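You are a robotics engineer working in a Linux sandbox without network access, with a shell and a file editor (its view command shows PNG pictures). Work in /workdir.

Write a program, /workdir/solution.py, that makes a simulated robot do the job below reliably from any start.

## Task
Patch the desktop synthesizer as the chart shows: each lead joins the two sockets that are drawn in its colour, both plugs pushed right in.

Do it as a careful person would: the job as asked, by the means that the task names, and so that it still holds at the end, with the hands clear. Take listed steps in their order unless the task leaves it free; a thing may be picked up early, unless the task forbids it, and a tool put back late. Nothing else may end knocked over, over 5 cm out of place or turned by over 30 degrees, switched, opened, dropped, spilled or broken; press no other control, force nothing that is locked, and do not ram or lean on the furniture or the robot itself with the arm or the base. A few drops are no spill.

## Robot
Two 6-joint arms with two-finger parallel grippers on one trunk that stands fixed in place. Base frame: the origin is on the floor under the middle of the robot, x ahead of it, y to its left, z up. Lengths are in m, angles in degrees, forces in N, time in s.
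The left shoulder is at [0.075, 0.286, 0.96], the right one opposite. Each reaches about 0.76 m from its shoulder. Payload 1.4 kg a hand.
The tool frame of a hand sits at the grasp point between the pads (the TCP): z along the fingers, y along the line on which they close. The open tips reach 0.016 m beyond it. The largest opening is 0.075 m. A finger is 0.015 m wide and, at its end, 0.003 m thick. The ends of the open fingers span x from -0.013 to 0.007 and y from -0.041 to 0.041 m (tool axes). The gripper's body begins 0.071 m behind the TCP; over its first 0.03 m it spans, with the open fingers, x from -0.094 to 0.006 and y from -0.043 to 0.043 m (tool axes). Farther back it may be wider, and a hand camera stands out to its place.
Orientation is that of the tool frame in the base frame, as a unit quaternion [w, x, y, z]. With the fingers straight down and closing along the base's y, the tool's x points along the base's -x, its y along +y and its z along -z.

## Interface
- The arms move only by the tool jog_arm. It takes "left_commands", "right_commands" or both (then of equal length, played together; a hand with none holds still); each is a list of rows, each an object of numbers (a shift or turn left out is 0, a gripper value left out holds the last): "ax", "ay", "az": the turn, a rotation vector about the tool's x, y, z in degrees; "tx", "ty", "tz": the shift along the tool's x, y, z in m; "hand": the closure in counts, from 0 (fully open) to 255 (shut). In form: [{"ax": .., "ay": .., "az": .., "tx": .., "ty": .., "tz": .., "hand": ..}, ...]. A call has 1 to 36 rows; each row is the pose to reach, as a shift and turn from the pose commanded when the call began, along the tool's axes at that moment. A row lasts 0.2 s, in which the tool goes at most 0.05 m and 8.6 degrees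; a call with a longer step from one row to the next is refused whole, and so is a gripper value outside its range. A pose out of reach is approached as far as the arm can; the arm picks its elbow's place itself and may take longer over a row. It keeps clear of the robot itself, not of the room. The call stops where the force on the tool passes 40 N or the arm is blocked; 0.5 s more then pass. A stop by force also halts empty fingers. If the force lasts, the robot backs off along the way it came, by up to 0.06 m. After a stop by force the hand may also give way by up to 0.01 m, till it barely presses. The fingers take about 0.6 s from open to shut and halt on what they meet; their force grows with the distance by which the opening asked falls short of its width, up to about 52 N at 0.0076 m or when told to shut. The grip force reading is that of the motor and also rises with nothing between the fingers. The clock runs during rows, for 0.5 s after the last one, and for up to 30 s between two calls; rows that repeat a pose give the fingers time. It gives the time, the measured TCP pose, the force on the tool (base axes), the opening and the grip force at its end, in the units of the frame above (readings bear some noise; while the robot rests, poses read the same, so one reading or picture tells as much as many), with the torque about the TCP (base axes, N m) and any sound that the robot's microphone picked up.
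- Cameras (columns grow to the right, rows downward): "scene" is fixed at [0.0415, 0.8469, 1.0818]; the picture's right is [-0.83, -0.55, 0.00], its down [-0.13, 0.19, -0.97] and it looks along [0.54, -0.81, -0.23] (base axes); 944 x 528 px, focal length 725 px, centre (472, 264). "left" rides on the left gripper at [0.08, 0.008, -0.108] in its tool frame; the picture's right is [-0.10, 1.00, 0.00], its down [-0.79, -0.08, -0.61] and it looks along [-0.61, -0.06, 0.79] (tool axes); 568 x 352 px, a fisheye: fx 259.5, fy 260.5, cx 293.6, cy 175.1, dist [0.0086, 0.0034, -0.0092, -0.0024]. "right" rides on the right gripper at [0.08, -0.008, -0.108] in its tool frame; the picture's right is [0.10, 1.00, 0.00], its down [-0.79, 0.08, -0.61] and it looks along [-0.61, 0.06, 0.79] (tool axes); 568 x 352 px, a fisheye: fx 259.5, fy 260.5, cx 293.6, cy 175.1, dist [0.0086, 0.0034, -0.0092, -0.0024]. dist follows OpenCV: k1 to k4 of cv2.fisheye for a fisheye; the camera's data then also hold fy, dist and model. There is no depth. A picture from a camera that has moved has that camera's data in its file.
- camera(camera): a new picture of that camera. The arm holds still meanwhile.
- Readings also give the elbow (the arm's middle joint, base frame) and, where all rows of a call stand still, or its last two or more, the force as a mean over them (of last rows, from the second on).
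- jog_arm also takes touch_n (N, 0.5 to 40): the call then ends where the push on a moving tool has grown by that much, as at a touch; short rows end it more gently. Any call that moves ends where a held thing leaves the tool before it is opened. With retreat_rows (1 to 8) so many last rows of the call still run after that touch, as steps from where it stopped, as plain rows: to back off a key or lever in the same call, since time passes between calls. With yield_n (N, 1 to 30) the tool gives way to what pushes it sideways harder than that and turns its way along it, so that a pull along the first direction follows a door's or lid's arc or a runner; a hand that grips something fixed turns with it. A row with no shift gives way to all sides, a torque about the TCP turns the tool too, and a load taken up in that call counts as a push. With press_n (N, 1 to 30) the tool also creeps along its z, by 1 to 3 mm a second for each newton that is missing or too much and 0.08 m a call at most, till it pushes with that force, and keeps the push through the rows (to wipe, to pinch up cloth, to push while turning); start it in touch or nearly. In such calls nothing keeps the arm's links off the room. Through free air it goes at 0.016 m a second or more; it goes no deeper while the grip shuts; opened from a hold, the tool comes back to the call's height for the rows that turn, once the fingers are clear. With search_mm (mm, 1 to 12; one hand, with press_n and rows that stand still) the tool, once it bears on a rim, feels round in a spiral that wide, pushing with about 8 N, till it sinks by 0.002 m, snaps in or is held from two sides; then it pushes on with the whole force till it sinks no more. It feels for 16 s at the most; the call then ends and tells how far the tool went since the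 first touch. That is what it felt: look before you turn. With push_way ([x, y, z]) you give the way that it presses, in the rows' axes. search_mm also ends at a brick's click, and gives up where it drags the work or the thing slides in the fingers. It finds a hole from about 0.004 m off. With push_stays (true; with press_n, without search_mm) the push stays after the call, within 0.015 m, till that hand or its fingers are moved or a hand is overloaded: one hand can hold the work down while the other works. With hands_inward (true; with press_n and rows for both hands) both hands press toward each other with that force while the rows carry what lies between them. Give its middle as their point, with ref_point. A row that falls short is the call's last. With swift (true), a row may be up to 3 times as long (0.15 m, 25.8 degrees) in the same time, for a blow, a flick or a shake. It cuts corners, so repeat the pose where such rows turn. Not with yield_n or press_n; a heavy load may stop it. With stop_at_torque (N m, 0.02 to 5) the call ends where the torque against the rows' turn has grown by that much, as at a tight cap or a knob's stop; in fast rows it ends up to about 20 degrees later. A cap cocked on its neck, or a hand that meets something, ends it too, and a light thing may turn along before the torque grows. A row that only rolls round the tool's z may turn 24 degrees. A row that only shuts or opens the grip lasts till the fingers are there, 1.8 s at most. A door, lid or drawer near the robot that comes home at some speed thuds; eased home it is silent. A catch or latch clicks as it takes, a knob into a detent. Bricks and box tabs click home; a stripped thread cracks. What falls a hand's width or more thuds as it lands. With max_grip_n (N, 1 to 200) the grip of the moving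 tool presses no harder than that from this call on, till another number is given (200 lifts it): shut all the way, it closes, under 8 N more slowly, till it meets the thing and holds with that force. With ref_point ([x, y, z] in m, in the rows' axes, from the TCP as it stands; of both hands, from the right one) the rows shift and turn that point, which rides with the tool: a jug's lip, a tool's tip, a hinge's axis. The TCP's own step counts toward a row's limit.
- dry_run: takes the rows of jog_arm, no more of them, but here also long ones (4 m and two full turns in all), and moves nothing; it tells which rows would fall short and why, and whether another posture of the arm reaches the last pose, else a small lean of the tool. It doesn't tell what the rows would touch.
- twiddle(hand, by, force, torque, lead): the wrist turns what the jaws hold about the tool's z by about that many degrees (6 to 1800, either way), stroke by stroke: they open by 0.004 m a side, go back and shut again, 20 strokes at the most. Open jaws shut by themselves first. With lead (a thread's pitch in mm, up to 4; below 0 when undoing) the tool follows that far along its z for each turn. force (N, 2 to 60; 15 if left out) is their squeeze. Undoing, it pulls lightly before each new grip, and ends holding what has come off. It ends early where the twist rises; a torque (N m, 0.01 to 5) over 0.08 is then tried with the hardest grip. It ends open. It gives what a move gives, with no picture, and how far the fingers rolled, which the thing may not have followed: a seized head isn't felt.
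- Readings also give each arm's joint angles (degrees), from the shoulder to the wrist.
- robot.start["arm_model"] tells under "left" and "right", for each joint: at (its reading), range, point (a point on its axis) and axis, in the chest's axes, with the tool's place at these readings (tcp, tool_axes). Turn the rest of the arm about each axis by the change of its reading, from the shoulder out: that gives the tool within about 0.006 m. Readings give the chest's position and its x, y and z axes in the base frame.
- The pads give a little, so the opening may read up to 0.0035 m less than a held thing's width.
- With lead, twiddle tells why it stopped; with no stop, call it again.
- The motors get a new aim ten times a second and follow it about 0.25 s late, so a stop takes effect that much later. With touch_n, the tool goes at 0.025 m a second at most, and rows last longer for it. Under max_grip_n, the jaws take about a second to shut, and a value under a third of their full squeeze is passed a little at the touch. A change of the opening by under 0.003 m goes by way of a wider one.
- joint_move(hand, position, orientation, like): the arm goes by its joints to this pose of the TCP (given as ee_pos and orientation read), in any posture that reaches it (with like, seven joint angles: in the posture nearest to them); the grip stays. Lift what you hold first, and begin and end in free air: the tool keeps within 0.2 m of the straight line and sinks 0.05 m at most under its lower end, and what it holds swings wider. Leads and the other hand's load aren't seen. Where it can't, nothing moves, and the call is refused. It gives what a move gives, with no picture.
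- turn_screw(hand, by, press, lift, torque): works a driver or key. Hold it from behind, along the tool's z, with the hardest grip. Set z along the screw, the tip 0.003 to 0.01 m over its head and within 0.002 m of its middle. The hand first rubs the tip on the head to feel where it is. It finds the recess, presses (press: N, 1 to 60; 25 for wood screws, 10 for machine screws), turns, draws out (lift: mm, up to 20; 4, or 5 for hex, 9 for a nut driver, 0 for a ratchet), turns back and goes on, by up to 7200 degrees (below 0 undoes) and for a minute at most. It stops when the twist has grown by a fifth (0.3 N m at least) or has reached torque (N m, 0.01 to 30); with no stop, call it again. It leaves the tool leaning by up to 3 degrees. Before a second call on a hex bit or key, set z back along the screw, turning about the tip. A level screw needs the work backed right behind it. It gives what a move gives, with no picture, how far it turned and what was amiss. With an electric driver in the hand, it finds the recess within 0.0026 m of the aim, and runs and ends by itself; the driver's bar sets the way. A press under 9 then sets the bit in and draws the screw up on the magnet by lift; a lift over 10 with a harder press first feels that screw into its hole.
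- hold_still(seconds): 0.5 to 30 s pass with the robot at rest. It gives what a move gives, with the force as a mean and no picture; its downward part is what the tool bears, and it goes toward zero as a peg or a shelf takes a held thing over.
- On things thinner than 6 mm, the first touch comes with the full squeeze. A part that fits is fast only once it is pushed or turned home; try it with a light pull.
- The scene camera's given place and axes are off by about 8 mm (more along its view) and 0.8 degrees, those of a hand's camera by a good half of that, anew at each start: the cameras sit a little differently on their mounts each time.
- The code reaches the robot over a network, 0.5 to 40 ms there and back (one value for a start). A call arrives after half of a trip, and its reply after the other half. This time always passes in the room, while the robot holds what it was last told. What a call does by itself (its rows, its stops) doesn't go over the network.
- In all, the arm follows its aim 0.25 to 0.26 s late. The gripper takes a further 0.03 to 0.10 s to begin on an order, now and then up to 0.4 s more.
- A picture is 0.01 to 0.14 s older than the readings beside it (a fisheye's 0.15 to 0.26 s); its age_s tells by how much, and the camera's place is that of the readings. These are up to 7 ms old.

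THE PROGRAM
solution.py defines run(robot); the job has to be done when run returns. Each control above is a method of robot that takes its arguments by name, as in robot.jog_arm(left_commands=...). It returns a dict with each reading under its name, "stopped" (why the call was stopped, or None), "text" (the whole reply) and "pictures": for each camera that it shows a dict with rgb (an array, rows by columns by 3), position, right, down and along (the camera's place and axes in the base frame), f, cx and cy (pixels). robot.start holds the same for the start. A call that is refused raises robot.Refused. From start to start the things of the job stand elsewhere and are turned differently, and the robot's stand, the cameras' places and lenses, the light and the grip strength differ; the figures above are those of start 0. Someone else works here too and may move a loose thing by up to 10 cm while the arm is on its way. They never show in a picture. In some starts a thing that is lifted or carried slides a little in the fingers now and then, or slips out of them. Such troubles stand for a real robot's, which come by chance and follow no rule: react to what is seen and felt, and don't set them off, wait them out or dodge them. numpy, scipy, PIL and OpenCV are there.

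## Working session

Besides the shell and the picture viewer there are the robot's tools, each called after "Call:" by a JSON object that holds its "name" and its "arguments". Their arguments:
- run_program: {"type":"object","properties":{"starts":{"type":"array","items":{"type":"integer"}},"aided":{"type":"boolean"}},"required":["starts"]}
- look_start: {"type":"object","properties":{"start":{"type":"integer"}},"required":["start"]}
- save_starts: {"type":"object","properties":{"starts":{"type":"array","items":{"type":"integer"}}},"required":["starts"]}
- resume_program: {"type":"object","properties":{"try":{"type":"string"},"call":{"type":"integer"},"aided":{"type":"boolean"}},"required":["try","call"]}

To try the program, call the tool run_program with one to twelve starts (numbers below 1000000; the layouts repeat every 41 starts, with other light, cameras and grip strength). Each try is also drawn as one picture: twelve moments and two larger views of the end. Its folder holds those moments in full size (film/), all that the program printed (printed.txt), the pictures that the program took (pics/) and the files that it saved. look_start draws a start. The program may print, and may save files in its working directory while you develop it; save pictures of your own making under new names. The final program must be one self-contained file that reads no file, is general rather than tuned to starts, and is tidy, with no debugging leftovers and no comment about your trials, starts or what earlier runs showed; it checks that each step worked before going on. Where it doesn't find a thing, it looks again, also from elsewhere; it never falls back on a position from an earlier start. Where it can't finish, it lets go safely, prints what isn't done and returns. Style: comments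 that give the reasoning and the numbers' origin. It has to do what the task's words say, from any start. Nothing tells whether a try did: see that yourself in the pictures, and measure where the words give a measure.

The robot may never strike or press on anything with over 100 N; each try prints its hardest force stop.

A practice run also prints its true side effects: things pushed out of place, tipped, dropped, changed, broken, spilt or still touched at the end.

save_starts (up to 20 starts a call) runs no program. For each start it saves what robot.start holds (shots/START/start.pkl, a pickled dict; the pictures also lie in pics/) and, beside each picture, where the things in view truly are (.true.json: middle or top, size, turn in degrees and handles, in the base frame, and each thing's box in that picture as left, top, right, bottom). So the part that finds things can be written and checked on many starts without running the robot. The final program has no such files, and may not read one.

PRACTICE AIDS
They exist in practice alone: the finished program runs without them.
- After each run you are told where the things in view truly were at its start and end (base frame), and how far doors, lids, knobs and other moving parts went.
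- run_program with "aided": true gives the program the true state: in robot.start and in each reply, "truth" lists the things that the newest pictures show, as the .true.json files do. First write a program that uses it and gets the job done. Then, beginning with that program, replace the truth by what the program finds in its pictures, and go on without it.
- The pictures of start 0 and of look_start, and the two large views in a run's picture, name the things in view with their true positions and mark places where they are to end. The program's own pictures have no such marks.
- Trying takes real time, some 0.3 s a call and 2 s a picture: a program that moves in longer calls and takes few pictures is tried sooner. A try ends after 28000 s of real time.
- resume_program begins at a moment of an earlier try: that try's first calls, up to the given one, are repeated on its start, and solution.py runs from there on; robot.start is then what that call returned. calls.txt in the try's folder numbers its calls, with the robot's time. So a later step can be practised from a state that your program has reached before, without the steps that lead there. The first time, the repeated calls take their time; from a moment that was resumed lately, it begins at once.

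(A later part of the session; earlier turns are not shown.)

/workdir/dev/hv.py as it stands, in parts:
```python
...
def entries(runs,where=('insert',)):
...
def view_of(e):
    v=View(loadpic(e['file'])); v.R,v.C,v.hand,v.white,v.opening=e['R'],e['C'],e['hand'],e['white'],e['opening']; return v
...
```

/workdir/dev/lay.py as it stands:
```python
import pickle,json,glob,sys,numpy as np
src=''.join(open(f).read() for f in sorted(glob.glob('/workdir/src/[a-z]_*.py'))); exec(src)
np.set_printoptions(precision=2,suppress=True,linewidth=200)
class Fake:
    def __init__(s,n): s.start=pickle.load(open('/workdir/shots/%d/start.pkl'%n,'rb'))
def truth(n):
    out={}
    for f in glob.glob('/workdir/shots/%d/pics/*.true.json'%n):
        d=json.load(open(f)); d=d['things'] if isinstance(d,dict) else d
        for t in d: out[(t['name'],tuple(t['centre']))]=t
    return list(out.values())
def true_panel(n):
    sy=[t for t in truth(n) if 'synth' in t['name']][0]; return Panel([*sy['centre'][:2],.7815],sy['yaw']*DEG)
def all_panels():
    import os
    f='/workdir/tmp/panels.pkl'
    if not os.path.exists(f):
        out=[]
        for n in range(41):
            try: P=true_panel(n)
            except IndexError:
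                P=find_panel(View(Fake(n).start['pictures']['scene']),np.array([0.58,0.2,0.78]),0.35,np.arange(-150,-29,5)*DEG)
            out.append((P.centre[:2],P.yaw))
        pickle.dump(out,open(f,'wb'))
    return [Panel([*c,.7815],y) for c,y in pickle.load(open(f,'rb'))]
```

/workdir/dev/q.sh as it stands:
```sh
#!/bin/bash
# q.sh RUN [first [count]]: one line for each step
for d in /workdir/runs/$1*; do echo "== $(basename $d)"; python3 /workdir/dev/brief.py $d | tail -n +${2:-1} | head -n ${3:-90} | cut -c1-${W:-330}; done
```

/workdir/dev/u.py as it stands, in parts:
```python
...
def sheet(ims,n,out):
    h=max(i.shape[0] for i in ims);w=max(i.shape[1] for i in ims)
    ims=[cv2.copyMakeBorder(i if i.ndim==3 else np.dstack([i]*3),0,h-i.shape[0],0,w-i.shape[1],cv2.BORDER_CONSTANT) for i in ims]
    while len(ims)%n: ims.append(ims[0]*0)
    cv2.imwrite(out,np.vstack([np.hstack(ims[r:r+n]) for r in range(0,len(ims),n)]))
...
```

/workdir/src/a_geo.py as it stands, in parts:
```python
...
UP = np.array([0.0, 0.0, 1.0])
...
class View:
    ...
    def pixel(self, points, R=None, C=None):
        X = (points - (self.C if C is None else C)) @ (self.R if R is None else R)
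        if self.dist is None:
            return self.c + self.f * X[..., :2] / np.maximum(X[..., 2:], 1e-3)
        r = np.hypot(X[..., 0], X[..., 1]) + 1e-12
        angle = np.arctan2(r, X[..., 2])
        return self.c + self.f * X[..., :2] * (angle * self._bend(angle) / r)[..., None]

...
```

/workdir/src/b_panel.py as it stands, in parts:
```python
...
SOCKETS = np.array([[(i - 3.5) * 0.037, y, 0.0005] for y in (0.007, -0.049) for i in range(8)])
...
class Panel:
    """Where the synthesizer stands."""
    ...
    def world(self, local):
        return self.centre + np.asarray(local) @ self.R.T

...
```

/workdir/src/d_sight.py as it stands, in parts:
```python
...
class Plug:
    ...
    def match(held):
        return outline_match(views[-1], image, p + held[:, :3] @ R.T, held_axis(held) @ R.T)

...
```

```bash
cd /workdir; W=420 dev/q.sh 060_start66
```

```text
== 060_start66
 ov
#22 red pickl[0.366-0.034]/-171 {l8[6 2 20]t90/-0} tip {l12[1 0 24]t16/23} h[0 0 25]18 s.52 lay #59ins1 {l14[-1 0 24]t3/19} h[0 0 25]18 s.65 T-1.8 L[0 -1 -7] P0/0+13 d-13.7f17(794t1) P1/0+18 d-14.7f16(794t0) P2/0+18 d-15.5f16(794t0)
#92 red ov pickl[0.3660.256]/-159 {l26[6 -2 16]t72/-0} tip {l30[-6 -2 20]t13/22} h[-4 0 18]33 s.60 #125ins10 {l32[-7 0 20]t2/33} h[-5 0 18]35 s.62 T0.1 L[0 -1 -5] P0/0+11 d-13.8f7(794t1) P1/0+16 d-14.1f8(794t1)
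#152 purple pickr[0.398-0.218]/-178 ST lay pickl[0.4050.06]/180 {l42[7 2 20]t90/-0} tip {l46[-3 0 24]t18/23} h[-2 0 23]35 s.53 lay <#209 heard: thud> <#209 the held thing left the tool> {l46[-3 0 24]t18/23} #209 !! lay: the left arm was stopped: stopped in row 10 (left hand): the held thing left 
   DOWN ST lay
#219 purple ov ov ov ov ov ov ov ov ov DOWN
#241 purple ov ov ov ov ov ov ov ov ov DOWN
#263 purple ov ov ov ov ov ov ov ov ov DOWN
#285 purple ov ov ov ov ov ov ov ov ov DOWN
#307 purple ov ov ov ov ov ov ov ov ov DOWN
#329 purple ov ov ov ov ov
  scene share 1.0731707317073171 ov ov ov ov DOWN
#352 purple ov ov ov ov ov
  scene share 1.0731707317073171 OFF:r36 ov ov ov ov DOWN
#375 purple ov ov ov ov ov ov ov ov ov DOWN
#397 purple ov ov ov ov ov ov ov ov ov DOWN
#419 green ov ov pickr[0.41-0.151]/-179 ST lay pickl[0.420.045]/180 {l94[6 2 18]t90/-0} tip
  scene share 1.0731707317073171 {l98[-1 0 22]t17/23} h[-1 0 20]31 s.52 lay #484ins4 {l100[-3 0 22]t2/31} h[0 0 19]32 s.63 T0.4 L[0 -1 -8] P0/0+13 d-13.8f12(794t1) P1/0+17 d-14.4f11(794t0)
#511 green ov pickl[0.3920.148]/173 {l111[8 -2 19]t79/-0} tip <#538 the held thing left the tool> {l113[14 0 8]t58/23} #539 !! tip_up: the left hand does not hold the green plug
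   DOWN
#542 green ov pickl[0.5680.084]/164 {l117[9 -1 17]t91/23} tip <#569 the held thing left the tool> {l119[9 0 15]t91/24} #570 !! tip_up: the left hand does not hold the green plug
   DOWN
#573 green ov pickl[0.5670.087]/153 {l123[10 -2 18]t91/23} tip <#601 the held thing left the tool> {l125[7 -2 13]t84/23} #601 !! tip_up: the left hand does not hold the green plug
   DOWN
#604 green ov pickl[0.5670.085]/147 {l129[12 1 23]t91/16} tip <#629 the held thing left the tool> {l131[7 2 13]t83/23} #632 !! tip_up: the left hand does not hold the green plug
   DOWN
#635 green ov pickl[0.5690.091]/150
  scene share 1.0121951219512195 OFF:l133 {l133[28 -1 71]t98/15} #642 !! pick: the green plug cannot be gripped as it lies
   DOWN
#644 green ov pickl[0.5670.092]/148
  scene share 1.0 {l137[6 0 15]t98/15} #661 !! pick: the left hand does not hold the green plug
   DOWN
#664 green ov ov ov ov ov UNPLUG STANDING D6:-11 D9:-11 D12:-9 D15:-6 <#691 heard: pop> D18:78 lay #698ins4 {l149[-4 0 20]t1/27} h[-2 0 18]27 s.58 T0.6 L[0 0 -6] P0/0+14 d-13.7f11(794t1) P1/0+18 d-14.4f11(794t1)
#725 green pickl[0.5750.093]/149 {l157[37 26 76]t90/24} #729 !! pick: the green plug is no longer where it was
   DOWN
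#731 green ov ov pickl[0.3830.223]/-135 {l162[7 -4 19]t99/0} tip <#759 the held thing left the tool> {l164[9 2 8]t77/23} #761 !! tip_up: the left hand does not hold the green plug
   DOWN
#764 blue pickl[0.394-0.086]/179 ST lay pickl[0.4050.06]/180 {l171[6 -4 21]t90/0} tip {l175[-1 1 25]t16/23} h[-1 0 21]29 s.58 lay #825ins6 {l177[-2 0 22]t1/30} h[2 0 17]30 s.44 T2.4 L[2 0 0] L[0 -1 -8] P0/0+14 d-13.9f13(794t1) P1/0+18 d-14.9f15(794t1) P2/0+17 d-15.8f15(794t1)
#862 blue ov pickl[0.4260.138]/-160 {l191[8 -3 15]t70/0} tip {l195[-5 1 22]t15/23} h[-4 -1 18]27 s.55 #895ins13 {l197[-5 0 19]t0/27} h[-5 0 19]30 s.63 T-0.9 L[-1 -1 -7] P0/0+13 d-13.7f8(794t2) P1/0+17 d-14.f8(794t2)
#924 yellow pickr[0.395-0.192]/-177 ST lay pickl[0.4050.06]/180 {l208[8 -4 20]t90/0} tip {l212[-2 0 24]t16/23} h[-1 -1 20]31 s.53 lay #985ins14 {l214[-2 0 22]t2/31} h[-1 -1 20]32 s.59 T0.2 L[0 0 -7] P0/0+11 d-13.6f12(794t1) P1/0+17 d-13.9f12(794t1)
#1012 yellow ov pickl[0.4360.024]/-159 {l229[10 3 25]t90/1} tip {l233[-4 1 23]t15/23} h[-2 -1 20]26 s.54 #1057ins5 {l235[-4 -1 20]t1/26} h[1 0 17]31 s.61 T0.4 L[0 0 0] L[-1 -2 0] L[-1 1 0] L[0 4 0] L[2 -4 0] L[3 2 0] L[0 -6 -6] P0/0-15 d-8.8f15(799t6) P1/0-18 d-9.7f14(798t7) P2/0-19 d-9.9f14(798t6) <#1108 the arm was blocked> P3/7-2 d-9.8f13(798t7) P4/0+23 d-13.5f11(794t2) {l256[-2 0 20]t2/31} #1120 !! insert: the pl
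   DOWN
#1124 yellow STANDING P0/0+14 d-14.2f9(794t1) P1/0+17 d-14.6f9(794t0) INSPECT
  inspect {1: 'red', 10: 'red', 4: 'green', 6: 'blue', 13: 'blue', 14: 'yellow', 5: 'yellow'}
#1154 purple ov ov ov ov ov ov ov ov ov DOWN
#1176 purple ov ov ov ov ov ov ov ov ov DOWN
#1198 purple ov ov ov ov ov ov ov ov ov DOWN
#1220 purple ov ov ov ov ov ov ov ov ov DOWN
#1242 purple ov ov ov ov ov ov ov ov ov DOWN
#1264 purple ov ov ov ov ov ov ov ov ov DOWN
#1286 purple ov ov ov ov ov ov ov ov ov DOWN
#1308 purple ov ov ov ov ov ov ov ov ov DOWN
#1330 purple ov ov ov ov ov ov ov ov ov DOWN
#1352 purple ov ov ov ov ov ov ov ov ov DOWN
#1374 green ov pickl[0.5730.075]/166 {l323[16 2 11]t74/24} tip <#1400 the held thing left the tool> {l325[12 1 4]t75/24} #1402 !! tip_up: the left hand does not hold the green plug
   DOWN
#1405 green ov ov ov ov ov ov UNPLUG STANDING D6:-12 D9:-10 D12:-10 D15:-6 <#1434 heard: pop> D18:70 DOWN ST lay
#1445 green STANDING ov pickr[0.4280.027]/-54 {r94[-1 1 33]t90/0} #1461 !! pick: the green plug is no longer where it was
   DOWN
#1464 green STANDING ov pickl[0.430.036]/-51 ST lay {l344[-7 3 20]t90/-0} #1489 !! lay: no way to lay the green lead
   {l344[-7 3 20]t90/-0} #1489 !! lay_loose: no way to lay the green lead
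   DOWN ST lay
#1499 green STANDING ov pickl[0.4240.067]/-32 ST lay {l349[-8 2 21]t90/0} #1522 !! lay: no way to lay the green lead
   {l349[-8 2 21]t90/0} #1522 !! lay_loose: no way to lay the green lead
   DOWN ST lay
#1532 green STANDING ov pickl[0.4340.043]/-7 ST lay {l354[-5 4 21]t90/0} #1555 !! lay: no way to lay the green lead
   {l354[-5 4 21]t90/0} #1555 !! lay_loose: no way to lay the green lead
   DOWN ST lay
#1565 green STANDING ov pickl[0.4110.049]/-8 ST lay {l360[-9 0 20]t90/0} #1586 !! lay: no way to lay the green lead
   {l360[-9 0 20]t90/0} #1586 !! lay_loose: no way to lay the green lead
   DOWN ST lay
#1596 green STANDING ov pickl[0.4290.074]/4 ST lay {l366[-8 -2 19]t90/-0} #1617 !! lay: no way to lay the green lead
   {l366[-8 -2 19]t90/-0} #1617 !! lay_loose: no way to lay the green lead
   DOWN ST lay
#1627 green STANDING ov pickr[0.4190.056]/-25 ST lay pickl[0.420.075]/180 {l370[5 -18 70]t72/0} #1664 !! pick: the green plug cannot be gripped as it lies
   DOWN
#1666 green STANDING ov pickl[0.516-0.013]/177 ST lay pickl[0.4050.06]/180 {l379[10 -6 17]t82/0} tip {l383[-1 1 23]t15/23} h[0 -1 20]28 s.55 lay #1732ins4 {l385[-1 -1 21]t1/28} h[0 -1 19]27 s.58 T0.1 L[0 0 -7] P0/0+12 d-13.8f12(794t0) P1/0+17 d-14.6f12(794t0) INSPECT
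  inspect {1: 'red', 10: 'red', 6: 'blue', 13: 'blue', 14: 'yellow', 5: 'yellow', 4: 'green'}
#1765 purple ov pickl[0.4770.096]/75 {l399[8 3 20]t90/0} tip {l403[-1 0 23]t16/24} h[-1 -1 20]31 s.50 lay #1804ins0 {l405[-2 -1 20]t1/32} h[-1 -1 19]31 s.75 T-0.1 L[0 0 -6] P0/0+12 d-13.8f11(794t1) P1/0+17 d-14.7f11(794t1)
#1831 purple ov pickl[0.3910.572]/172 {l416[10 -4 22]t90/0} tip {l420[-3 -1 20]t8/22} h[-3 0 19]29 s.55 #1865ins8 {l422[-5 -1 19]t1/29} h[-3 0 19]31 s.68 T-0.7 L[0 -1 -4] P0/0+14 d-13.7f9(794t2) P1/0+17 d-14.3f9(794t1)
#1892 green ov pickl[0.4560.206]/126 {l433[7 0 20]t84/8} tip <#1917 the held thing left the tool> {l435[10 1 10]t70/23} #1920 !! tip_up: the left hand does not hold the green plug
   DOWN
#1923 green ov ov ov ov ov ov UNPLUG STANDING D6:-12 D9:-11 D12:-10 D15:-9 <#1952 heard: pop> D18:62 DOWN ST lay
#1963 green STANDING ov pickl[0.455-0.009]/123 {l452[10 0 17]t86/8} tip {l456[2 0 24]t14/23} h[2 -1 22]23 s.54 lay #2006ins4 {l458[1 -1 22]t1/24} h[2 -1 21]24 s.53 T-0. L[0 -1 -8] P0/0+14 d-13.7f15(794t1) P1/0+16 d-14.3f14(794t0)
#2035 green ov pickl[0.4160.208]/89 {l470[9 2 18]t102/0} tip
  scene share 0.8421052631578947 OFF:l471 {l471[7 3 6]t78/23} #2054 !! tip_up: the panel is not where it should be
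   DOWN
#2061 green ov pickl[0.3950.289]/131 {l475[7 2 17]t80/0} tip
  scene share 0.7631578947368421 OFF:l476 {l476[12 3 9]t74/23} #2080 !! tip_up: the panel is not where it should be
   DOWN
```

```bash
cd /workdir; W=420 dev/q.sh 060_start56; W=420 dev/q.sh 060_start70
```

```text
== 060_start56
 ov
#19 red pickl[0.276-0.071]/168 {l7[9 2 22]t90/0} tip {l11[-1 0 20]t8/22} h[-2 -1 21]31 s.36 lay #57ins1 {l13[-2 0 20]t2/31} h[-2 -1 21]32 s.39 T-1.4 L[0 -1 -5] P0/0-15 d-11.9f12(796t2) P1/0+19 d-13.9f10(794t2) P2/0+18 d-15.3f9(794t1) P3/7+13 d-15.8f8(795t7) P4/0+23 d-16.7f9(794t1) P5/0+17 d-17.9f8(794t1) P6/-7+19 d-17.8f9(795t7) P7/0+16 d-18.9f8(795t1) P8/0+18 d-20.3f7(794t1)
#123 red ov pickl[0.2640.411]/170 {l31[5 2 16]t71/-0} tip {l35[-4 -1 21]t9/22} h[-4 0 20]31 s.36 #160ins10@-40/0 {l37[-4 0 19]t1/31} h[-5 0 21]33 s.38 T-1.6 L[1 -1 0] L[-2 0 -4] P0/0+14 d-13.7f9(794t2) P1/0+19 d-14.1f9(794t1)
#192 purple pickr[0.273-0.273]/-178 ST lay pickl[0.330.]/180 {l49[12 2 23]t90/0} tip {l53[1 -1 21]t3/22} h[-1 -1 22]27 s.36 lay #253ins0 {l55[-1 0 20]t3/28} h[0 -1 22]26 s.37 T-1.8 L[0 -1 -6] P0/0+14 d-13.8f12(794t1) P1/0+18 d-14.6f12(794t1)
#280 purple ov pickl[0.2910.467]/170 {l66[6 1 13]t65/-0} tip {l70[-3 -1 18]t4/22} h[-4 0 17]28 s.36 #313ins8 {l72[-5 0 16]t2/27} h[-5 0 17]28 s.35 T-1.2 L[0 -1 -4] P0/0+14 d-13.6f7(794t2) P1/0+19 d-14.2f7(794t1)
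#340 green pickr[0.274-0.223]/-179 ST lay pickl[0.330.]/180 {l82[12 2 22]t90/0} tip {l86[1 0 21]t3/22} h[-1 -1 23]28 s.35 lay #401ins4 {l88[-1 0 20]t4/29} h[-1 -1 21]27 s.39 T-1.5 L[0 -1 -4] P0/0+13 d-13.7f12(794t2) P1/0+19 d-14.f12(794t1)
#428 green ov pickl[0.2580.349]/160 {l99[8 2 14]t68/-0} tip {l103[-7 0 19]t9/22} h[-7 0 19]30 s.37 #465ins11@-40/0 {l105[-7 1 18]t1/31} h[-8 0 20]32 s.35 T-1.6 L[1 -2 -1] L[-1 0 -5] P0/0+14 d-14.3f6(794t1) P1/0+21 d-14.4f6(794t1)
#498 blue pickr[0.265-0.186]/178 ST lay pickl[0.330.]/180 {l118[12 1 22]t90/0} tip {l122[0 -1 21]t7/22} h[-1 -1 20]30 s.35 lay #563ins6@-20/0 {l124[0 -1 20]t2/30} h[-1 -1 22]31 s.29 T-2.1 L[0 -1 -4] P0/0+13 d-13.5f11(794t2) P1/0+18 d-13.8f11(794t1)
#590 blue ov pickl[0.3080.019]/-169 {l135[10 2 21]t90/0} tip {l139[-3 0 22]t5/22} h[-3 0 21]27 s.35 #628ins13@-40/0 {l141[-4 1 20]t1/27} h[-3 -1 21]28 s.35 T-1.3 L[-1 -4 0] L[-1 -1 -4] P0/0+12 d-13.7f11(794t2) P1/0+21 d-13.6f11(794t1)
#659 yellow pickr[0.273-0.248]/-178 ST lay pickl[0.33-0.03]/180 {l153[5 2 16]t73/-0} tip {l157[0 -1 14]t2/22} h[-2 -1 16]27 s.34 lay #723ins14@-40/0 {l159[0 0 13]t4/28} h[1 1 14]28 s.35 T-1.6 L[0 -2 0] L[0 -1 0] L[0 1 0] L[0 3 0] L[-4 -1 -4] P0/0+12 d-13.7f6(794t4) P1/0+19 d-14.2f6(794t2)
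#766 yellow ov pickl[0.230.044]/180 {l184[0 2 38]t90/-14} #808 !! pick: the yellow plug cannot be gripped as it lies
   DOWN
#811 yellow ov pickl[0.230.044]/-178 {l192[1 2 22]t90/-20} tip {l196[-4 0 20]t7/22} h[-4 0 19]28 s.37 #867ins5@-20/0 {l198[-3 0 19]t0/28} h[-4 0 20]30 s.39 T-1.2 L[-1 -1 -4] P0/0+13 d-13.6f9(794t2) P1/0+20 d-13.8f9(794t0) INSPECT
  inspect {1: 'red', 10: 'red', 8: 'purple', 4: 'green', 11: 'green', 6: 'blue', 13: 'blue', 14: 'yellow', 5: 'yellow'}
#900 purple STANDING P0/0+13 d-14.f11(794t1) <#918 the force on the tool passed its limit at 40 N (the readings are > P1/0+19 d-15.4f13(794t1) P2/0+18 d-16.f12(794t1) INSPECT
  inspect {1: 'red', 10: 'red', 8: 'purple', 4: 'green', 11: 'green', 6: 'blue', 13: 'blue', 14: 'yellow', 5: 'yellow', 0: 'purple'}
  Done: all five leads are patched as the chart shows.
  calls 938
== 060_start70
 ov
#22 red pickl[0.328-0.131]/163 {l8[12 -1 19]t90/8} tip {l12[0 0 23]t15/23} h[1 0 21]22 s.46 lay #59ins1 {l14[0 0 22]t1/22} h[1 0 21]22 s.69 T0.7 L[0 0 -7] P0/0+14 d-14.2f14(794t0) P1/0+18 d-14.1f14(794t0)
#86 red ov pickl[0.3520.244]/173 {l25[7 0 17]t72/0} tip {l29[-5 0 18]t7/22} h[-4 0 16]27 s.56 #119ins10 {l31[-4 -1 18]t2/27} h[-4 1 17]28 s.64 T-0. L[-2 0 -7] P0/0+13 d-14.1f7(794t2) P1/0+17 d-14.5f8(794t2)
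#146 purple pickr[0.335-0.363]/-177 ST lay <#163 the held thing left the tool> {r8[3 3 20]t90/0} #163 !! lay: the right arm was stopped: stopped in row 10 (right hand): the held thing lef
   {r8[3 3 20]t90/0} #163 !! lay_loose: the right arm was stopped: stopped in row 10 (right hand): the held thi
   DOWN ST lay
#173 purple ov ov pickr[0.318-0.362]/-178 ST lay pickl[0.330.]/180 {l41[7 0 15]t78/-0} tip {l45[1 0 17]t14/22} h[0 0 17]25 s.44 lay #236ins0
  scene share 0.18292682926829268
  panel moved [0.015 -0.004 0.] {l49[0 0 18]t1/26} h[1 0 15]26 s.49 T0.7 L[0 -1 -7] P0/0-15 d-11.8f11(796t0) P1/0+20 d-14.f9(794t0) P2/0+19 d-14.6f9(794t0)
#273 purple ov pickl[0.3990.411]/86 {l61[11 3 19]t89/-0} tip {l65[-6 -1 20]t10/22} h[-3 0 18]30 s.54 #307ins8 {l67[-5 0 20]t2/31} h[-4 0 19]30 s.56 T0.1 L[0 0 -6] P0/0+14 d-14.f9(794t1) P1/0+20 d-14.5f9(794t1)
#334 green pickr[0.299-0.296]/-179 ST lay pickl[0.3450.]/180 {l77[8 0 19]t90/-0} tip {l81[-2 0 22]t30/22} h[-1 0 19]33 s.57 lay #395ins4 {l83[-3 0 21]t3/33} h[-1 0 19]32 s.63 T0.5 L[1 0 -7] P0/0+14 d-15.2f10(794t0) P1/0+19 d-16.2f9(794t0)
#422 green ov pickl[0.3920.081]/157 {l94[11 -1 19]t82/0} tip {l98[-3 -1 19]t29/23} h[-2 0 18]26 s.53 #455ins11 {l100[-4 0 19]t0/26} h[-2 0 18]26 s.62 T0. L[0 -1 -7] P0/0+14 d-14.6f9(794t0) P1/0+18 d-15.f9(794t0)
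#482 blue pickr[0.329-0.189]/-170 ST lay pickl[0.3450.]/180 {l110[9 2 18]t74/-0} tip {l114[1 0 12]t30/23} h[0 0 12]20 s.50 lay #542ins6@-20/4 {l116[1 0 14]t5/25} h[1 0 11]19 s.55 T0.6 L[0 0 -4] P0/0+12 d-14.8f4(794t2) P1/0+20 d-15.4f5(794t1)
#571 blue ov pickl[0.48-0.013]/177 {l128[13 0 21]t90/16} tip {l132[-5 0 18]t29/23} h[-5 0 17]27 s.53 #604ins13 {l134[-6 0 17]t1/28} h[-5 0 17]29 s.55 T-0.2 L[0 -1 -8] P0/0+14 d-14.f7(794t0) P1/0+19 d-14.4f7(794t0)
#631 yellow pickr[0.332-0.337]/-172 ST lay pickl[0.330.]/180 {l145[10 4 21]t90/0} tip {l149[-4 -1 21]t31/23} h[-2 0 19]32 s.57 lay #695ins14 {l151[-5 -1 21]t3/31} h[-3 0 20]33 s.58 T0.1 L[0 0 -8] P0/0+14 d-15.2f9(794t0) P1/0+18 d-16.5f9(794t0) P2/0+17 d-17.6f8(794t0) <#728 the arm was blocked> P3/7+2 d-18.f7(794t2) P4/0+22 d-19.8f7(794t2) P5/0+18 d-20.7f6(794t0)
#744 yellow ov pickl[0.395-0.036]/178 {l166[10 -1 18]t90/-0} tip {l170[-3 -1 18]t29/23} h[-3 0 18]24 s.52 #777ins5 {l172[-3 0 19]t1/25} h[-3 0 18]26 s.56 T-0.4 L[0 -2 -8] P0/0-13 d-12.3f11(796t2) P1/0+18 d-14.3f9(794t2) P2/0+18 d-15.7f9(794t1) P3/7+16 d-16.5f8(795t7) P4/0+22 d-17.2f9(794t3) P5/0+18 d-18.5f8(794t3) P6/-7+18 d-19.7f8(794t3) P7/0+18 d-20.1f7(794t4) P8/0+18 d-21.3f6(794t2) INSPECT
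  inspect {1: 'red', 10: 'red', 0: 'purple', 8: 'purple', 4: 'green', 11: 'green', 6: 'blue', 13: 'blue', 14: 'yellow', 5: 'yellow'}
  Done: all five leads are patched as the chart shows.
  calls 853
```

```bash
cd /workdir; W=420 dev/q.sh 060_start66 91; for s in 42 64 52; do W=260 dev/q.sh 060_start$s | grep -v "^  inspect" | grep -E "==|!!|<|OFF|P3|UNPLUG|STANDING|moved|Done|Not"; done
```

```text
== 060_start66
#2087 green ov pickl[0.3920.294]/137 {l480[6 0 16]t75/0} tip
  scene share 0.7894736842105263 OFF:l481 {l481[8 3 8]t65/22} #2106 !! tip_up: the panel is not where it should be
   DOWN
#2113 green ov pickl[0.4090.289]/114 {l485[9 1 17]t73/0} tip {l489[-2 0 23]t15/23} h[-2 -1 20]26 s.52 #2146ins11 {l491[-4 -1 21]t1/26} h[-3 0 22]26 s.60 T-1. L[-1 0 -5] P0/0+14 d-13.8f12(794t1) P1/0+18 d-14.3f11(794t1) INSPECT
  inspect {1: 'red', 10: 'red', 6: 'blue', 13: 'blue', 14: 'yellow', 5: 'yellow', 0: 'purple', 8: 'purple', 4: 'green', 11: 'green'}
  Done: all five leads are patched as the chart shows.
  calls 2181
== 060_start42
#172 purple pickr[0.563-0.26]/-1 {r8[-12 7 24]t90/16} #187 !! pick: the right hand does not hold the purple plug
  Done: all five leads are patched as the chart shows.
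== 060_start64
#108 red ov ov ov ov ov ov pickl[0.4340.079]/-96 {l28[17 0 71]t73/7} #125 !! pick: the red plug cannot be gripped as it lies
#127 red ov ov ov ov ov pickl[0.4340.079]/-96 {l36[11 2 20]t73/16} #153 !! pick: the left hand does not hold the red plug
#156 red ov ov ov ov ov UNPLUG STANDING D6:-13 D9:-12 D12:-12 D15:-9 <#184 heard: pop> D18:62 lay #191ins1 {l48[-5 -1 20]t1/27} h[-3 0 19]28 s.55 T-0.1 L[0 0 -6] P0/0+14 d-13.8f11(794t0) P1/0+19 d-13.9f11(794t0)
#532 green ov pickl[0.3640.113]/-175 {l131[8 -1 16]t70/-0} tip {l135[-5 0 20]t22/23} h[-5 0 19]33 s.41 #565ins11 {l137[-7 0 19]t3/32} h[-5 -1 18]32 s.42 T0.1 L[1 1 -4] P0/0-14 d-12.2f10(796t1) P1/0+18 d-13.4f8(795t2) P2/0+17 d-15.8f6(794t3) P3/7+13 d-15.7f5(79
  Done: all five leads are patched as the chart shows.
== 060_start52
  Done: all five leads are patched as the chart shows.
```

```bash
cd /workdir; ls runs/060_start66 runs/060_start66/film | head -40; cat dev/pv.py; sed -n 1,400p runs/060_start66/printed.txt | grep -n "#19[0-9]\|#2[0-4][0-9]" | cut -c1-170 | head -50
```

```text
runs/060_start66:
calls.txt
ck.pkl
film
film.png
log.pkl
moves.pkl
pics
printed.txt
solution.py

runs/060_start66/film:
00_0s.png
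01_109s.png
02_280s.png
03_544s.png
04_840s.png
05_1152s.png
06_1579s.png
07_2056s.png
08_2532s.png
09_2822s.png
10_3107s.png
11_3260s.png
from hv import *
E=entries([sys.argv[1]],None); k=float(sys.argv[2]); n=int(sys.argv[3]); ims=[]
for w in sys.argv[4:]:
    for e in E:
        if e['tag'][0][0]+str(e['tag'][1])==w:
            im=cv2.imread(e['file'])[:300,40:530]; im=(255*(im/255.)**.75).astype(np.uint8); im=cv2.resize(im,None,fx=k,fy=k,interpolation=cv2.INTER_AREA)
            cv2.putText(im,w,(4,16),0,.55,(0,255,255),1); ims.append(im)
sheet(ims,n,'/workdir/tmp/a.png')
88:#190  tip_up purple 1
90:#192      l43 - pur [11.9  2.   9.6] tilt 68 lean 23 z 827 @tip
91:#194      l44 18/18 7/7 h1 pur [10.4  0.5 10. ] tilt 68 lean 23 z 780 @tip
92:#204      l45 18/18 7/7 h2 pur [-2.1  0.3 22.6] tilt 26 lean 13 z 787 @tip
93:#206      l46 18/18 2/2 h0 pur [-2.6  0.3 23.7] tilt 18 lean 23 z 814 @tip
95:#207  lay left purple 0.25 0.08 
96:   |#209 heard: thud
97:   |#209 stopped in row 10 (left hand): the held thing left the tool; the commanded pose is now the measured one
98:#209 !! lay: the left arm was stopped: stopped in row 10 (left hand): the held thing left the tool; the commanded pose is now the measured one
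99:#209 !! plug_in: the left arm was stopped: stopped in row 10 (left hand): the held thing left the tool; the commanded pose is now the measured one
100:#209 put_down left purple
101:#210  lay_loose left purple 1 0.03
102:#210   lay left purple 0.34 0.05 
103:#219 plug_in purple
104:#219  overview left [0.405 0.06  0.746]
105:#221      l47 0/0 41/41 h11  @ove
106:#221  overview right [ 0.3  -0.15  0.  ]
107:#224      r9 -  @ove
108:#224  overview right [0.32 0.   0.  ]
109:#226      r10 -  @ove
110:#226  overview right [ 0.32 -0.33  0.  ]
111:#228      r11 -  @ove
112:#228  overview right [ 0.55 -0.15  0.  ]
113:#230      r12 12/20 64/71 h1  @ove
114:#230  overview left [0.428 0.249 0.781]
115:#233      l48 18/18 35/38 h10  @ove
116:#233  overview left [0.416 0.461 0.781]
117:#235      l49 34/34 60/62 h13  @ove
118:#235  overview left [0.569 0.091 0.781]
119:#237      l50 6/6 40/40 h9  @ove
120:#237  overview left [0.576 0.31  0.781]
121:#239      l51 26/26 62/64 h11  @ove
122:#239 !! plug_in: no purple plug found that can be gripped
123:#239 put_down left purple
124:#241 plug_in purple
125:#241  overview left [0.405 0.06  0.746]
126:#243      l52 0/0 41/41 h11  @ove
127:#243  overview right [ 0.3  -0.15  0.  ]
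128:#246      r13 -  @ove
129:#246  overview right [0.32 0.   0.  ]
130:#248      r14 -  @ove
131:#248  overview right [ 0.32 -0.33  0.  ]
```

```bash
cd /workdir/dev; python3 pv.py 060_start66 1.0 3 l47 r9 r10 r12 l48 l50
```

```text
(no output)
```

View /workdir/tmp/a.png

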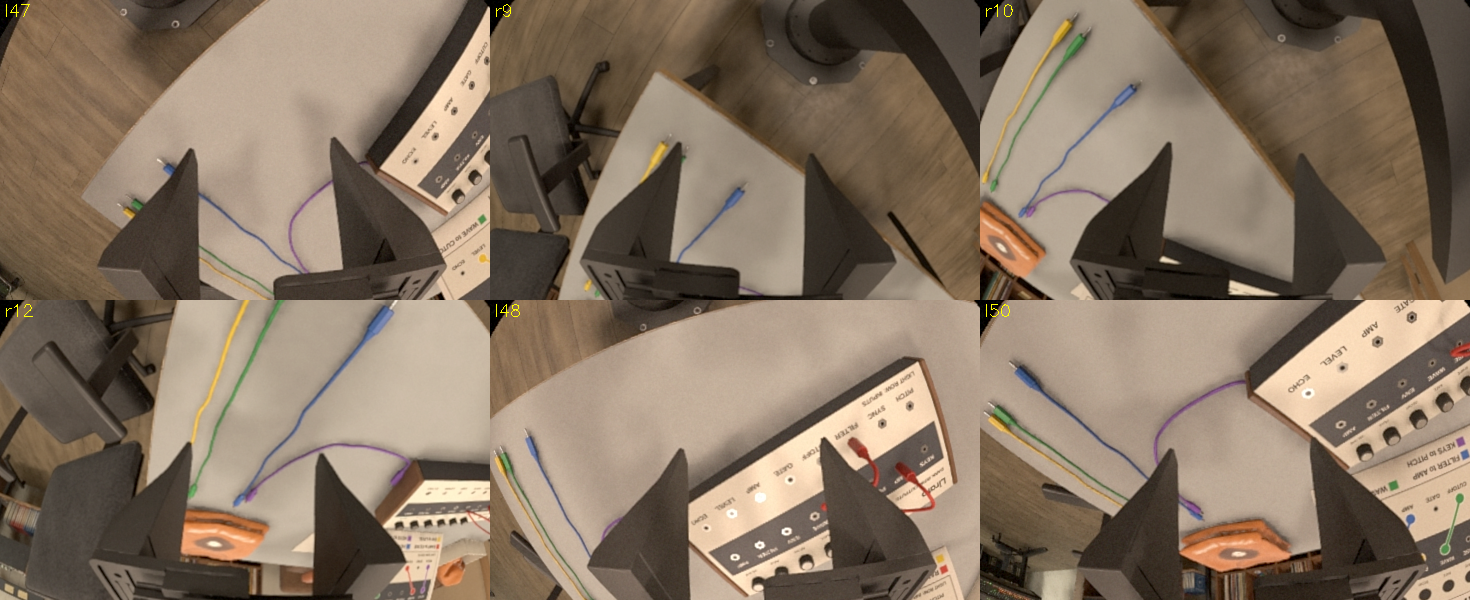

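```bash
cd /workdir/dev; cat hv.py | head -30; cat > zt.py <<'EOF'
import sys,pickle,numpy as np
# zt.py RUN colour x y: height history of the plug near x,y
L=pickle.load(open('/workdir/runs/%s/log.pkl'%sys.argv[1],'rb')); c=np.array([float(a) for a in sys.argv[3:5]]); last=None
for e in L:
    T=e['truth']; T=T['things'] if isinstance(T,dict) else T
    for t in T:
        if t['name']==sys.argv[2]+' patch plug' and np.linalg.norm(np.array(t['centre'][:2])-c)<.012 and t['centre'][2]<.805:
            s=(round(t['centre'][2]*1e3),t['tilt']//3*3)
            if s!=last: print(e['n'],e['tag'],e['where'][-1:],t['centre'],t['tilt'])
            last=s
EOF
python3 zt.py 060_start56 red 0.432 0.38; grep -n "#91[0-9]\|#92[0-9]" ../runs/060_start56/printed.txt | cut -c1-260
```

```text
from lay import *
from u import loadpic, sheet, plots
import os
def entries(runs,where=('insert',)):
    out=[]
    for r in runs:
        for d in sorted(glob.glob('/workdir/runs/%s*'%r)):
            if not os.path.exists(d+'/log.pkl'): continue
            L=pickle.load(open(d+'/log.pkl','rb')); fs={a:sorted(glob.glob(d+'/pics/*_%s.png'%a),key=lambda f:int(os.path.basename(f).split('_')[0])) for a in ('left','right')}
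            for e in L:
                if where and not (e.get('where') and e['where'][-1] in where): continue
                a,i=e['tag']; f=fs[a][i-1+(len(fs[a])>0 and os.path.basename(fs[a][0]).startswith('000'))] if i<=len(fs[a]) else None
                if f: e['file']=f; e['run']=os.path.basename(d); out.append(e)
    return out
def view_of(e):
    v=View(loadpic(e['file'])); v.R,v.C,v.hand,v.white,v.opening=e['R'],e['C'],e['hand'],e['white'],e['opening']; return v
if __name__=='__main__':
    E=entries([sys.argv[1]],None); want=list(map(int,sys.argv[2:])); ims=[]
    for e in E:
        if e['tag'][0]=='left' and e['tag'][1] in want:
            v=view_of(e); im=v.rgb[105:255,255:325,::-1]; im=(255*(im/255.)**.55).astype(np.uint8); im=cv2.resize(im,None,fx=3.5,fy=3.5,interpolation=cv2.INTER_CUBIC)
            cv2.putText(im,str(e['tag'][1]),(4,16),0,.55,(0,255,255),1); ims.append(im)
    sheet(ims,6,'/workdir/tmp/a.png')
70 ('left', 17) ['insert'] [0.431, 0.38, 0.803] 2
74 ('left', 18) ['insert'] [0.432, 0.38, 0.796] 2
78 ('left', 19) ['insert'] [0.432, 0.38, 0.794] 2
90 ('left', 21) ['insert'] [0.43, 0.38, 0.795] 7
94 ('left', 22) ['insert'] [0.433, 0.38, 0.794] 1
106 ('left', 24) ['insert'] [0.435, 0.379, 0.795] 7
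110 ('left', 25) ['insert'] [0.432, 0.38, 0.795] 1
116 ('left', 26) ['insert'] [0.433, 0.38, 0.794] 1
122 ('left', 27) ['insert'] [0.432, 0.38, 0.795] 1
141 ('left', 32) ['tip_up'] [0.432, 0.38, 0.797] 1
482:#911      l213 17/26 44/63 h5 pur [-4.9  0.4 21.3] tilt 1 lean 27 z 794 @gri
483:#915      l214 16/24 41/63 h4 pur [-5.   0.4 21.3] tilt 1 lean 27 z 794 @plu
486:   |#918 stopped in row 1 (left hand): the force on the tool passed its limit at 40 N (the readings are from after the stop); the commanded pose is now the measured one
487:#921      l215 18/25 41/63 h3 pur [-3.5  0.2 22.2] tilt 1 lean 27 z 794 @plu
490:#927      l216 17/25 42/64 h5 pur [-3.6  0.2 22. ] tilt 1 lean 27 z 794 @plu
```

```bash
cd /workdir/dev; cat zoom.py; sed -n 20,75p ../runs/060_start56/printed.txt | cut -c1-150; grep -n "" ../runs/060_start56/calls.txt | sed -n 916,922p | cut -c1-300
```

```text
from hv import *
# zoom.py ncols x0 y0 x1 y1 scale RUN:l12 ...
n=int(sys.argv[1]); x0,y0,x1,y1=map(int,sys.argv[2:6]); k=float(sys.argv[6]); ims=[]
for w in sys.argv[7:]:
    run,t=w.split(':')
    for e in entries([run],None):
        if e['tag'][0][0]+str(e['tag'][1])==t and e['run'].endswith(run[3:]):
            im=cv2.imread(e['file'])[y0:y1,x0:x1]; im=(255*(im/255.)**.6).astype(np.uint8); im=cv2.resize(im,None,fx=k,fy=k,interpolation=cv2.INTER_CUBIC)
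            cv2.putText(im,w,(4,16),0,.5,(0,255,255),1); ims.append(im)
sheet(ims,n,'/workdir/tmp/a.png')
      held [-2.  -0.6 21.1] [31.2 -0.1] score 0.36
#51  lay left red 0.25 0.08 
#57  insert red 1  0/0
#59      l12 28/29 61/61 h13 red [-2.2 -0.2 20.3] tilt 2 lean 31 z 863 @ins
#61      l13 29/30 64/64 h13 red [-2.   0.3 20.3] tilt 2 lean 31 z 839 @ins
      held [-2.  -0.7 21.1] [31.5  0.2] score 0.39
#64      l14 32/33 73/74 h13 red [-1.7 -0.4 19.9] tilt 2 lean 32 z 817 @ins
#66      l15 32/33 68/70 h11 red [-1.8  0.2 19.3] tilt 2 lean 31 z 808 @ins
      touch [  3.  -13.7  -1.4] tip [12.7 -0.4 40.8]
#68      l16 26/30 65/66 h12 red [-1.6 -0.8 19.9] tilt 2 lean 31 z 811 @ins
      hover [0.1 0.2 3.7] goal [0. 0. 0.]
#70      l17 29/32 64/65 h10 red [-1.8 -0.7 19.7] tilt 2 lean 31 z 803 @ins
      landed [ 0.3 -0.9 -4.6]
#74      l18 29/31 64/65 h8 red [-2.2 -0.1 19.6] tilt 2 lean 32 z 796 @ins
      pushed 0 0 False [ 1.  -0.1 15.3]
      depth [  0.6  -0.  -11.9] fingers 12.2
   |#76 heard: snap
#78      l19 30/31 66/67 h11 red [-2.  -0.2 19.5] tilt 2 lean 32 z 794 @ins
      pushed 1 0 True [ 1.   0.2 19.2]
      depth [  0.6   0.  -13.9] fingers 10.3
#84      l20 28/31 66/67 h10 red [-2.2 -0.1 18.6] tilt 1 lean 31 z 794 @ins
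      pushed 2 0 True [ 1.7  0.3 18.2]
      depth [  0.2  -0.6 -15.3] fingers 9.4
#90      l21 24/31 66/67 h8 red [-3.1 -0.2 18.2] tilt 7 lean 39 z 795 @ins
      pushed 3 7 True [ 3.5  0.6 12.7]
      depth [ -0.1  -0.1 -15.8] fingers 8.5
#94      l22 29/31 65/66 h10 red [-3.2 -0.3 18.2] tilt 1 lean 31 z 794 @ins
      pushed 4 0 True [-3.  -0.6 23.4]
      depth [  0.2  -1.  -16.7] fingers 8.6
#100      l23 27/31 65/66 h9 red [-2.6 -0.2 17.1] tilt 1 lean 31 z 794 @ins
      pushed 5 0 True [ 0.8  0.2 17.3]
      depth [ -0.4  -1.7 -17.9] fingers 7.9
#106      l24 28/31 59/60 h13 red [-3.8 -0.4 16.5] tilt 7 lean 24 z 795 @ins
      pushed 6 -7 True [ 1.6 -0.2 18.7]
      depth [ -0.8  -3.9 -17.8] fingers 9.0
#110      l25 28/31 65/66 h10 red [-3.5 -0.1 16.1] tilt 1 lean 32 z 795 @ins
      pushed 7 0 True [ 2.4 -0.5 15.9]
      depth [ -0.8  -2.3 -18.9] fingers 7.6
#116      l26 27/31 65/66 h8 red [-4.  -0.1 16.7] tilt 1 lean 31 z 794 @ins
      pushed 8 0 True [ 0.8 -1.  18. ]
      depth [ -0.1  -2.7 -20.3] fingers 6.8
#122      l27 32/32 67/68 h12  @ins
#123 plug_in red
#123  overview left [0.265 0.433 0.751]
#125      l28 21/21 57/59 h11  @ove
#126  pick left red [0.264 0.411]/170 1
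#129      l29 - red [ 5.6  1.4 69. ] tilt 71 lean 0 z 749 @pic
#132      l30 - red [ 8.6  1.6 34.5] tilt 71 lean 0 z 749 @pic
#135      l31 - red [ 5.1  2.  15.7] tilt 71 lean -0 z 749 @pic
#139  tip_up red -1.00
   tilt 0
#141      l32 18/18 9/10 h2 red [ 9.9 -2.1  6.8] tilt 50 lean 21 z 827 @tip
#143      l33 18/18 10/12 h2 red [ 9.5 -2.9  7. ] tilt 49 lean 22 z 782 @tip
#153      l34 18/18 12/13 h2 red [-4.2 -1.9 20.5] tilt 19 lean 11 z 791 @tip
#155      l35 18/18 10/11 h2 red [-3.7 -1.4 20.9] tilt 9 lean 22 z 819 @tip
      held [-4.1 -0.4 19.9] [31.2  0.7] score 0.36
916:916 1256.5 s jog_arm
917:917 1257.5 s jog_arm
918:918 1258.4 s jog_arm
919:919 1264.2 s jog_arm
920:920 1265.7 s jog_arm
921:921 1265.8 s camera
922:922 1266.7 s jog_arm
```

```bash
cd /workdir/dev; cat > zs.py <<'EOF'
from hv import *
# zs.py RUN socket ncols scale l12 ...: zoom on a socket
E=entries([sys.argv[1]],None); k=int(sys.argv[2]); n=int(sys.argv[3]); z=float(sys.argv[4]); ims=[]
for w in sys.argv[5:]:
    for e in E:
        if e['tag'][0][0]+str(e['tag'][1])==w:
            v=view_of(e); P=Panel(*e['panel']); c=v.pixel(P.world(SOCKETS[k]+UP*.008)); im=cv2.getRectSubPix(v.rgb[:,:,::-1].copy(),(80,80),tuple(map(float,c)))
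            im=cv2.resize((255*(im/255.)**.6).astype(np.uint8),None,fx=z,fy=z,interpolation=cv2.INTER_CUBIC)
            cv2.putText(im,w,(4,16),0,.55,(0,255,255),1); ims.append(im)
sheet(ims,n,'/workdir/tmp/a.png')
EOF
python3 zs.py 060_start56 1 5 3.5 l16 l17 l18 l19 l22 l26 l27 l28 l36 l37
```

```text
(no output)
```

View /workdir/tmp/a.png

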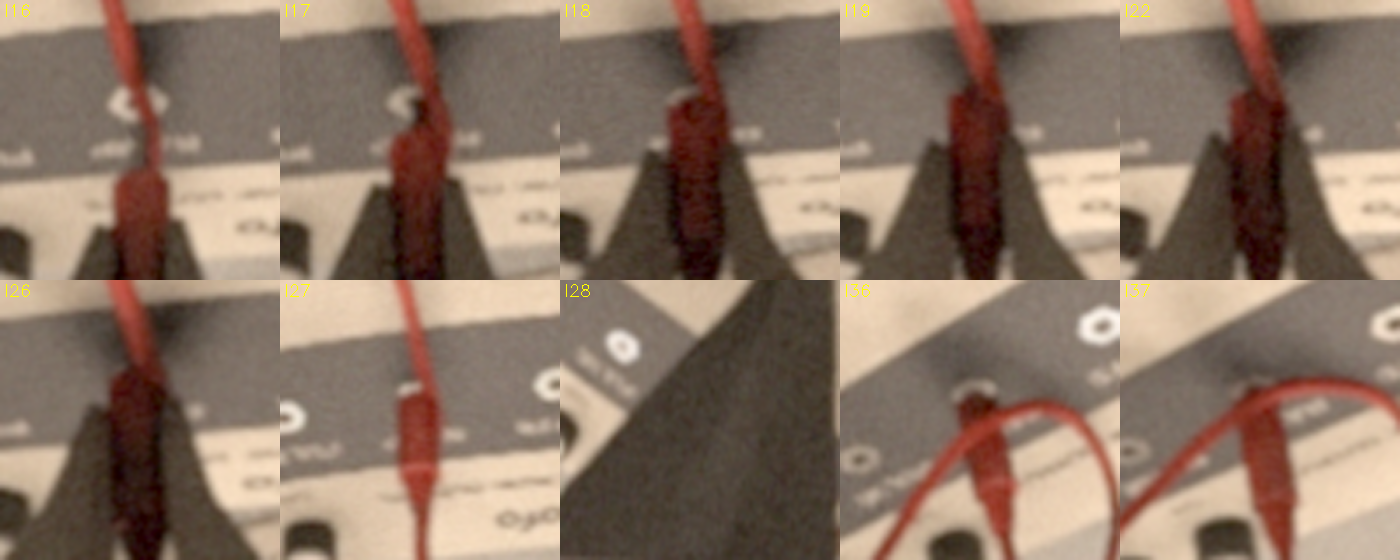

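```bash
cd /workdir/dev; cat > pushstat.py <<'EOF'
import sys,re,glob,pickle,numpy as np
tot=0; hist={}
for r in sys.argv[1:]:
  for d in sorted(glob.glob('/workdir/runs/%s*'%r)):
    try: L=pickle.load(open(d+'/log.pkl','rb'))
    except Exception: continue
    if not L: continue
    lines=open(d+'/printed.txt').read().split('\n'); cur=None; out=[]; seen=set(); land=None
    for l in lines:
        m=re.match(r'#(\d+) +insert (\w+) (\d+) *(\S*)',l)
        if m: cur=dict(n=int(m[1]),c=m[2],k=int(m[3]),a=m[4],p=[],d=[],first=lay); out.append(cur)
        if re.match(r'#\d+ +plug_in',l): lay=False; cur=None
        if re.match(r'#\d+ +lay left \w+ 0.25',l): lay=True
        if cur is None: continue
        m=re.match(r' +pushed (\d+) (\S+) (\w+)',l)
        if m: cur['p'].append((int(m[2]),m[3]=='True'))
        m=re.match(r' +depth \[ *(\S+) +(\S+) +(\S+) *\]',l)
        if m: cur['d'].append(float(m[3]))
        m=re.match(r'#(\d+) +l(\d+) ',l)
        if m: cur['end']=int(m[1])
    for c in out:
        if not c['p']: continue
        tot+=1; hist[len(c['p'])]=hist.get(len(c['p']),0)+1
        e0=[e for e in L if e['n']<=c['end'] and e['near']][-1]; at=np.array(e0['near'][1]['centre']); zs=[]
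        for e in L:
            if e['n']>c['end']:
                T=e['truth']; T=T['things'] if isinstance(T,dict) else T
                zs+=[round(t['centre'][2]*1e3) for t in T if t['name']==c['c']+' patch plug' and np.linalg.norm(np.array(t['centre'][:2])-at[:2])<.012 and .79<t['centre'][2]<.801]
        zs=[z for i,z in enumerate(zs) if i==0 or z!=zs[i-1]]
        if len(c['p'])>3 or any(z!=794 for z in zs):
            print(d[-11:],c['n'],c['c'],c['k'],'1st' if c['first'] else '2nd',c['a'],' '.join('%.1f%s%s'%(-h,'' if s else '-','L' if a else '') for (a,s),h in zip(c['p'],c['d'])),zs[:6])
print(tot,sorted(hist.items()))
EOF
python3 pushstat.py 05 060
```

```text
052_start10 554 blue 13 2nd 0.00 13.9 [796, 797]
052_start22 590 yellow 14 1st 0.00  [794, 795, 794]
/056_start1 225 purple 0 1st 0.00 13.6 13.8 [794, 798, 794, 798, 794]
/056_start1 289 purple 0 1st 0.00 13.7 14.2 [794, 798, 794, 798, 794]
/056_start1 358 purple 0 1st 0.00 9.5- 9.6- 9.6- 9.6-L 9.6- 9.6- 14.7L 14.7 [794, 798, 794]
/056_start1 480 purple 0 1st 0.00 9.6- 9.6- 9.6- 9.7-L 9.7- 9.7- 23.6L []
/056_start1 612 purple 0 1st 0.00 13.7 13.8 [794, 800, 798, 794]
/056_start1 739 green 4 1st 0.00 11.7- 13.9 14.7 [794, 797]
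/056_start1 808 green 11 2nd 0.00 8.9- 8.9- 8.9- 8.9-L 8.9- 8.8- 14.0L 14.3 [794]
/056_start1 950 blue 6 1st 0.00 9.5- 13.5 14.7 15.2L 15.3 16.2 [794]
/056_start1 1260 purple 0 1st 0.00 4.0- 4.3- 5.0- 7.4-L 7.8- 8.0- 8.1-L 8.1- 8.2- 5.5- 6.2- 6.9- 6.8-L 7.2- 7.3- 7.4-L 7.5- 7.5- [798, 794]
056_start10 483 blue 6 1st 0.00 11.4- 11.5- 11.5- 11.3-L 11.7- 11.7- 11.7-L 11.6- 11.1- 12.2 14.1 15.4 14.4L 16.5 19.0 17.2L 19.8 22.7 [794]
056_start22 57 red 1 1st 0.00 15.1 16.4 17.5 18.7L 18.8 20.4 21.0L 21.8 22.9 [794]
056_start22 243 purple 0 1st 0.00 14.1 15.3 16.4 17.7L 17.5 19.1 19.2L 20.2 21.3 [794]
056_start25 59 red 1 1st 0.00 13.8 14.9 16.1 16.8L 17.3 18.7 19.3L 19.9 21.0 [794]
056_start29 638 blue 6 1st 0.00 13.8 14.5 [794, 800, 796, 794, 795, 794]
056_start29 700 blue 6 1st 0.00 12.2- 13.9 15.4 16.0L 17.2 18.8 19.2L 19.7 20.8 [794, 800, 796, 794, 800, 794]
056_start29 801 blue 6 1st 0.00 11.6- 14.0 14.9 [794, 800, 794, 800, 796, 794]
056_start29 867 blue 6 1st 0.00 13.9 14.8 [794, 800, 796, 794, 795, 796]
056_start29 929 blue 6 1st 0.00 12.2- 14.1 15.8 16.1L 15.9 18.6 17.8L 20.2 21.5 [795, 796]
056_start29 1184 blue 6 1st 0.00 7.6- 8.0- 8.1- 13.6L 13.3 14.2 [794]
056_start29 1380 yellow 5 1st 0.00 12.4 14.1 15.8 17.0L 18.0 20.7 21.7L 22.7 23.2 [794]
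056_start30 506 blue 6 1st 0.00 11.0- 13.1 16.3 16.6L 17.0 18.0 [794]
060_start56 57 red 1 1st 0/0 11.9- 13.9 15.3 15.8L 16.7 17.9 17.8L 18.9 20.3 [795, 797]
060_start64 565 green 11 2nd 0/0 12.2- 13.4 15.8 15.7L 16.2 17.0 [794]
060_start64 672 blue 6 1st 0/0 13.7 15.1 16.2 17.1L 17.4 18.8 19.4L 20.0 20.9 [794]
060_start66 484 green 4 1st 0/0 13.8 14.4 [794, 800, 794]
060_start66 698 green 4 1st 0/0 13.7 14.4 [794, 800, 794]
060_start66 1057 yellow 5 2nd 0/0 8.8- 9.7- 9.9- 9.8-L 13.5 []
060_start66 1732 green 4 1st 0/0 13.8 14.6 [794, 800, 794]
060_start70 695 yellow 14 1st 0/0 15.2 16.5 17.6 18.0L 19.8 20.7 [794]
060_start70 777 yellow 5 2nd 0/0 12.3- 14.3 15.7 16.5L 17.2 18.5 19.7L 20.1 21.3 []
209 [(1, 77), (2, 102), (3, 10), (5, 1), (6, 5), (7, 1), (8, 2), (9, 9), (18, 2)]
```

```bash
cd /workdir/dev; cat > zs2.py <<'EOF'
from hv import *
import re
# zs2.py RUN:call:socket ...: hover view and view after backing off
ims=[]
for w in sys.argv[1:]:
    run,n,k=w.split(':'); n=int(n); k=int(k)
    E=[e for e in entries([run],None) if e['run'].endswith(run[3:]) and e['n']>n]
    i=next(i for i,e in enumerate(E) if e['where'][-1:]!=['insert']); E=E[:i]
    for e in (E[4],E[-1]):
        v=view_of(e); P=Panel(*e['panel']); c=v.pixel(P.world(SOCKETS[k]+UP*.008)); im=cv2.getRectSubPix(v.rgb[:,:,::-1].copy(),(80,80),tuple(map(float,c)))
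        im=cv2.resize((255*(im/255.)**.6).astype(np.uint8),None,fx=3,fy=3,interpolation=cv2.INTER_CUBIC)
        cv2.putText(im,w[1:3]+w[9:],(4,16),0,.5,(0,255,255),1); ims.append(im)
sheet(ims,6,'/workdir/tmp/a.png')
EOF
python3 zs2.py 056_start22:57:1 056_start22:243:0 056_start25:59:1 060_start64:672:6 060_start70:695:14 060_start70:777:5 060_start64:565:11 056_start30:506:6 056_start29:700:6
```

```text
(no output)
```

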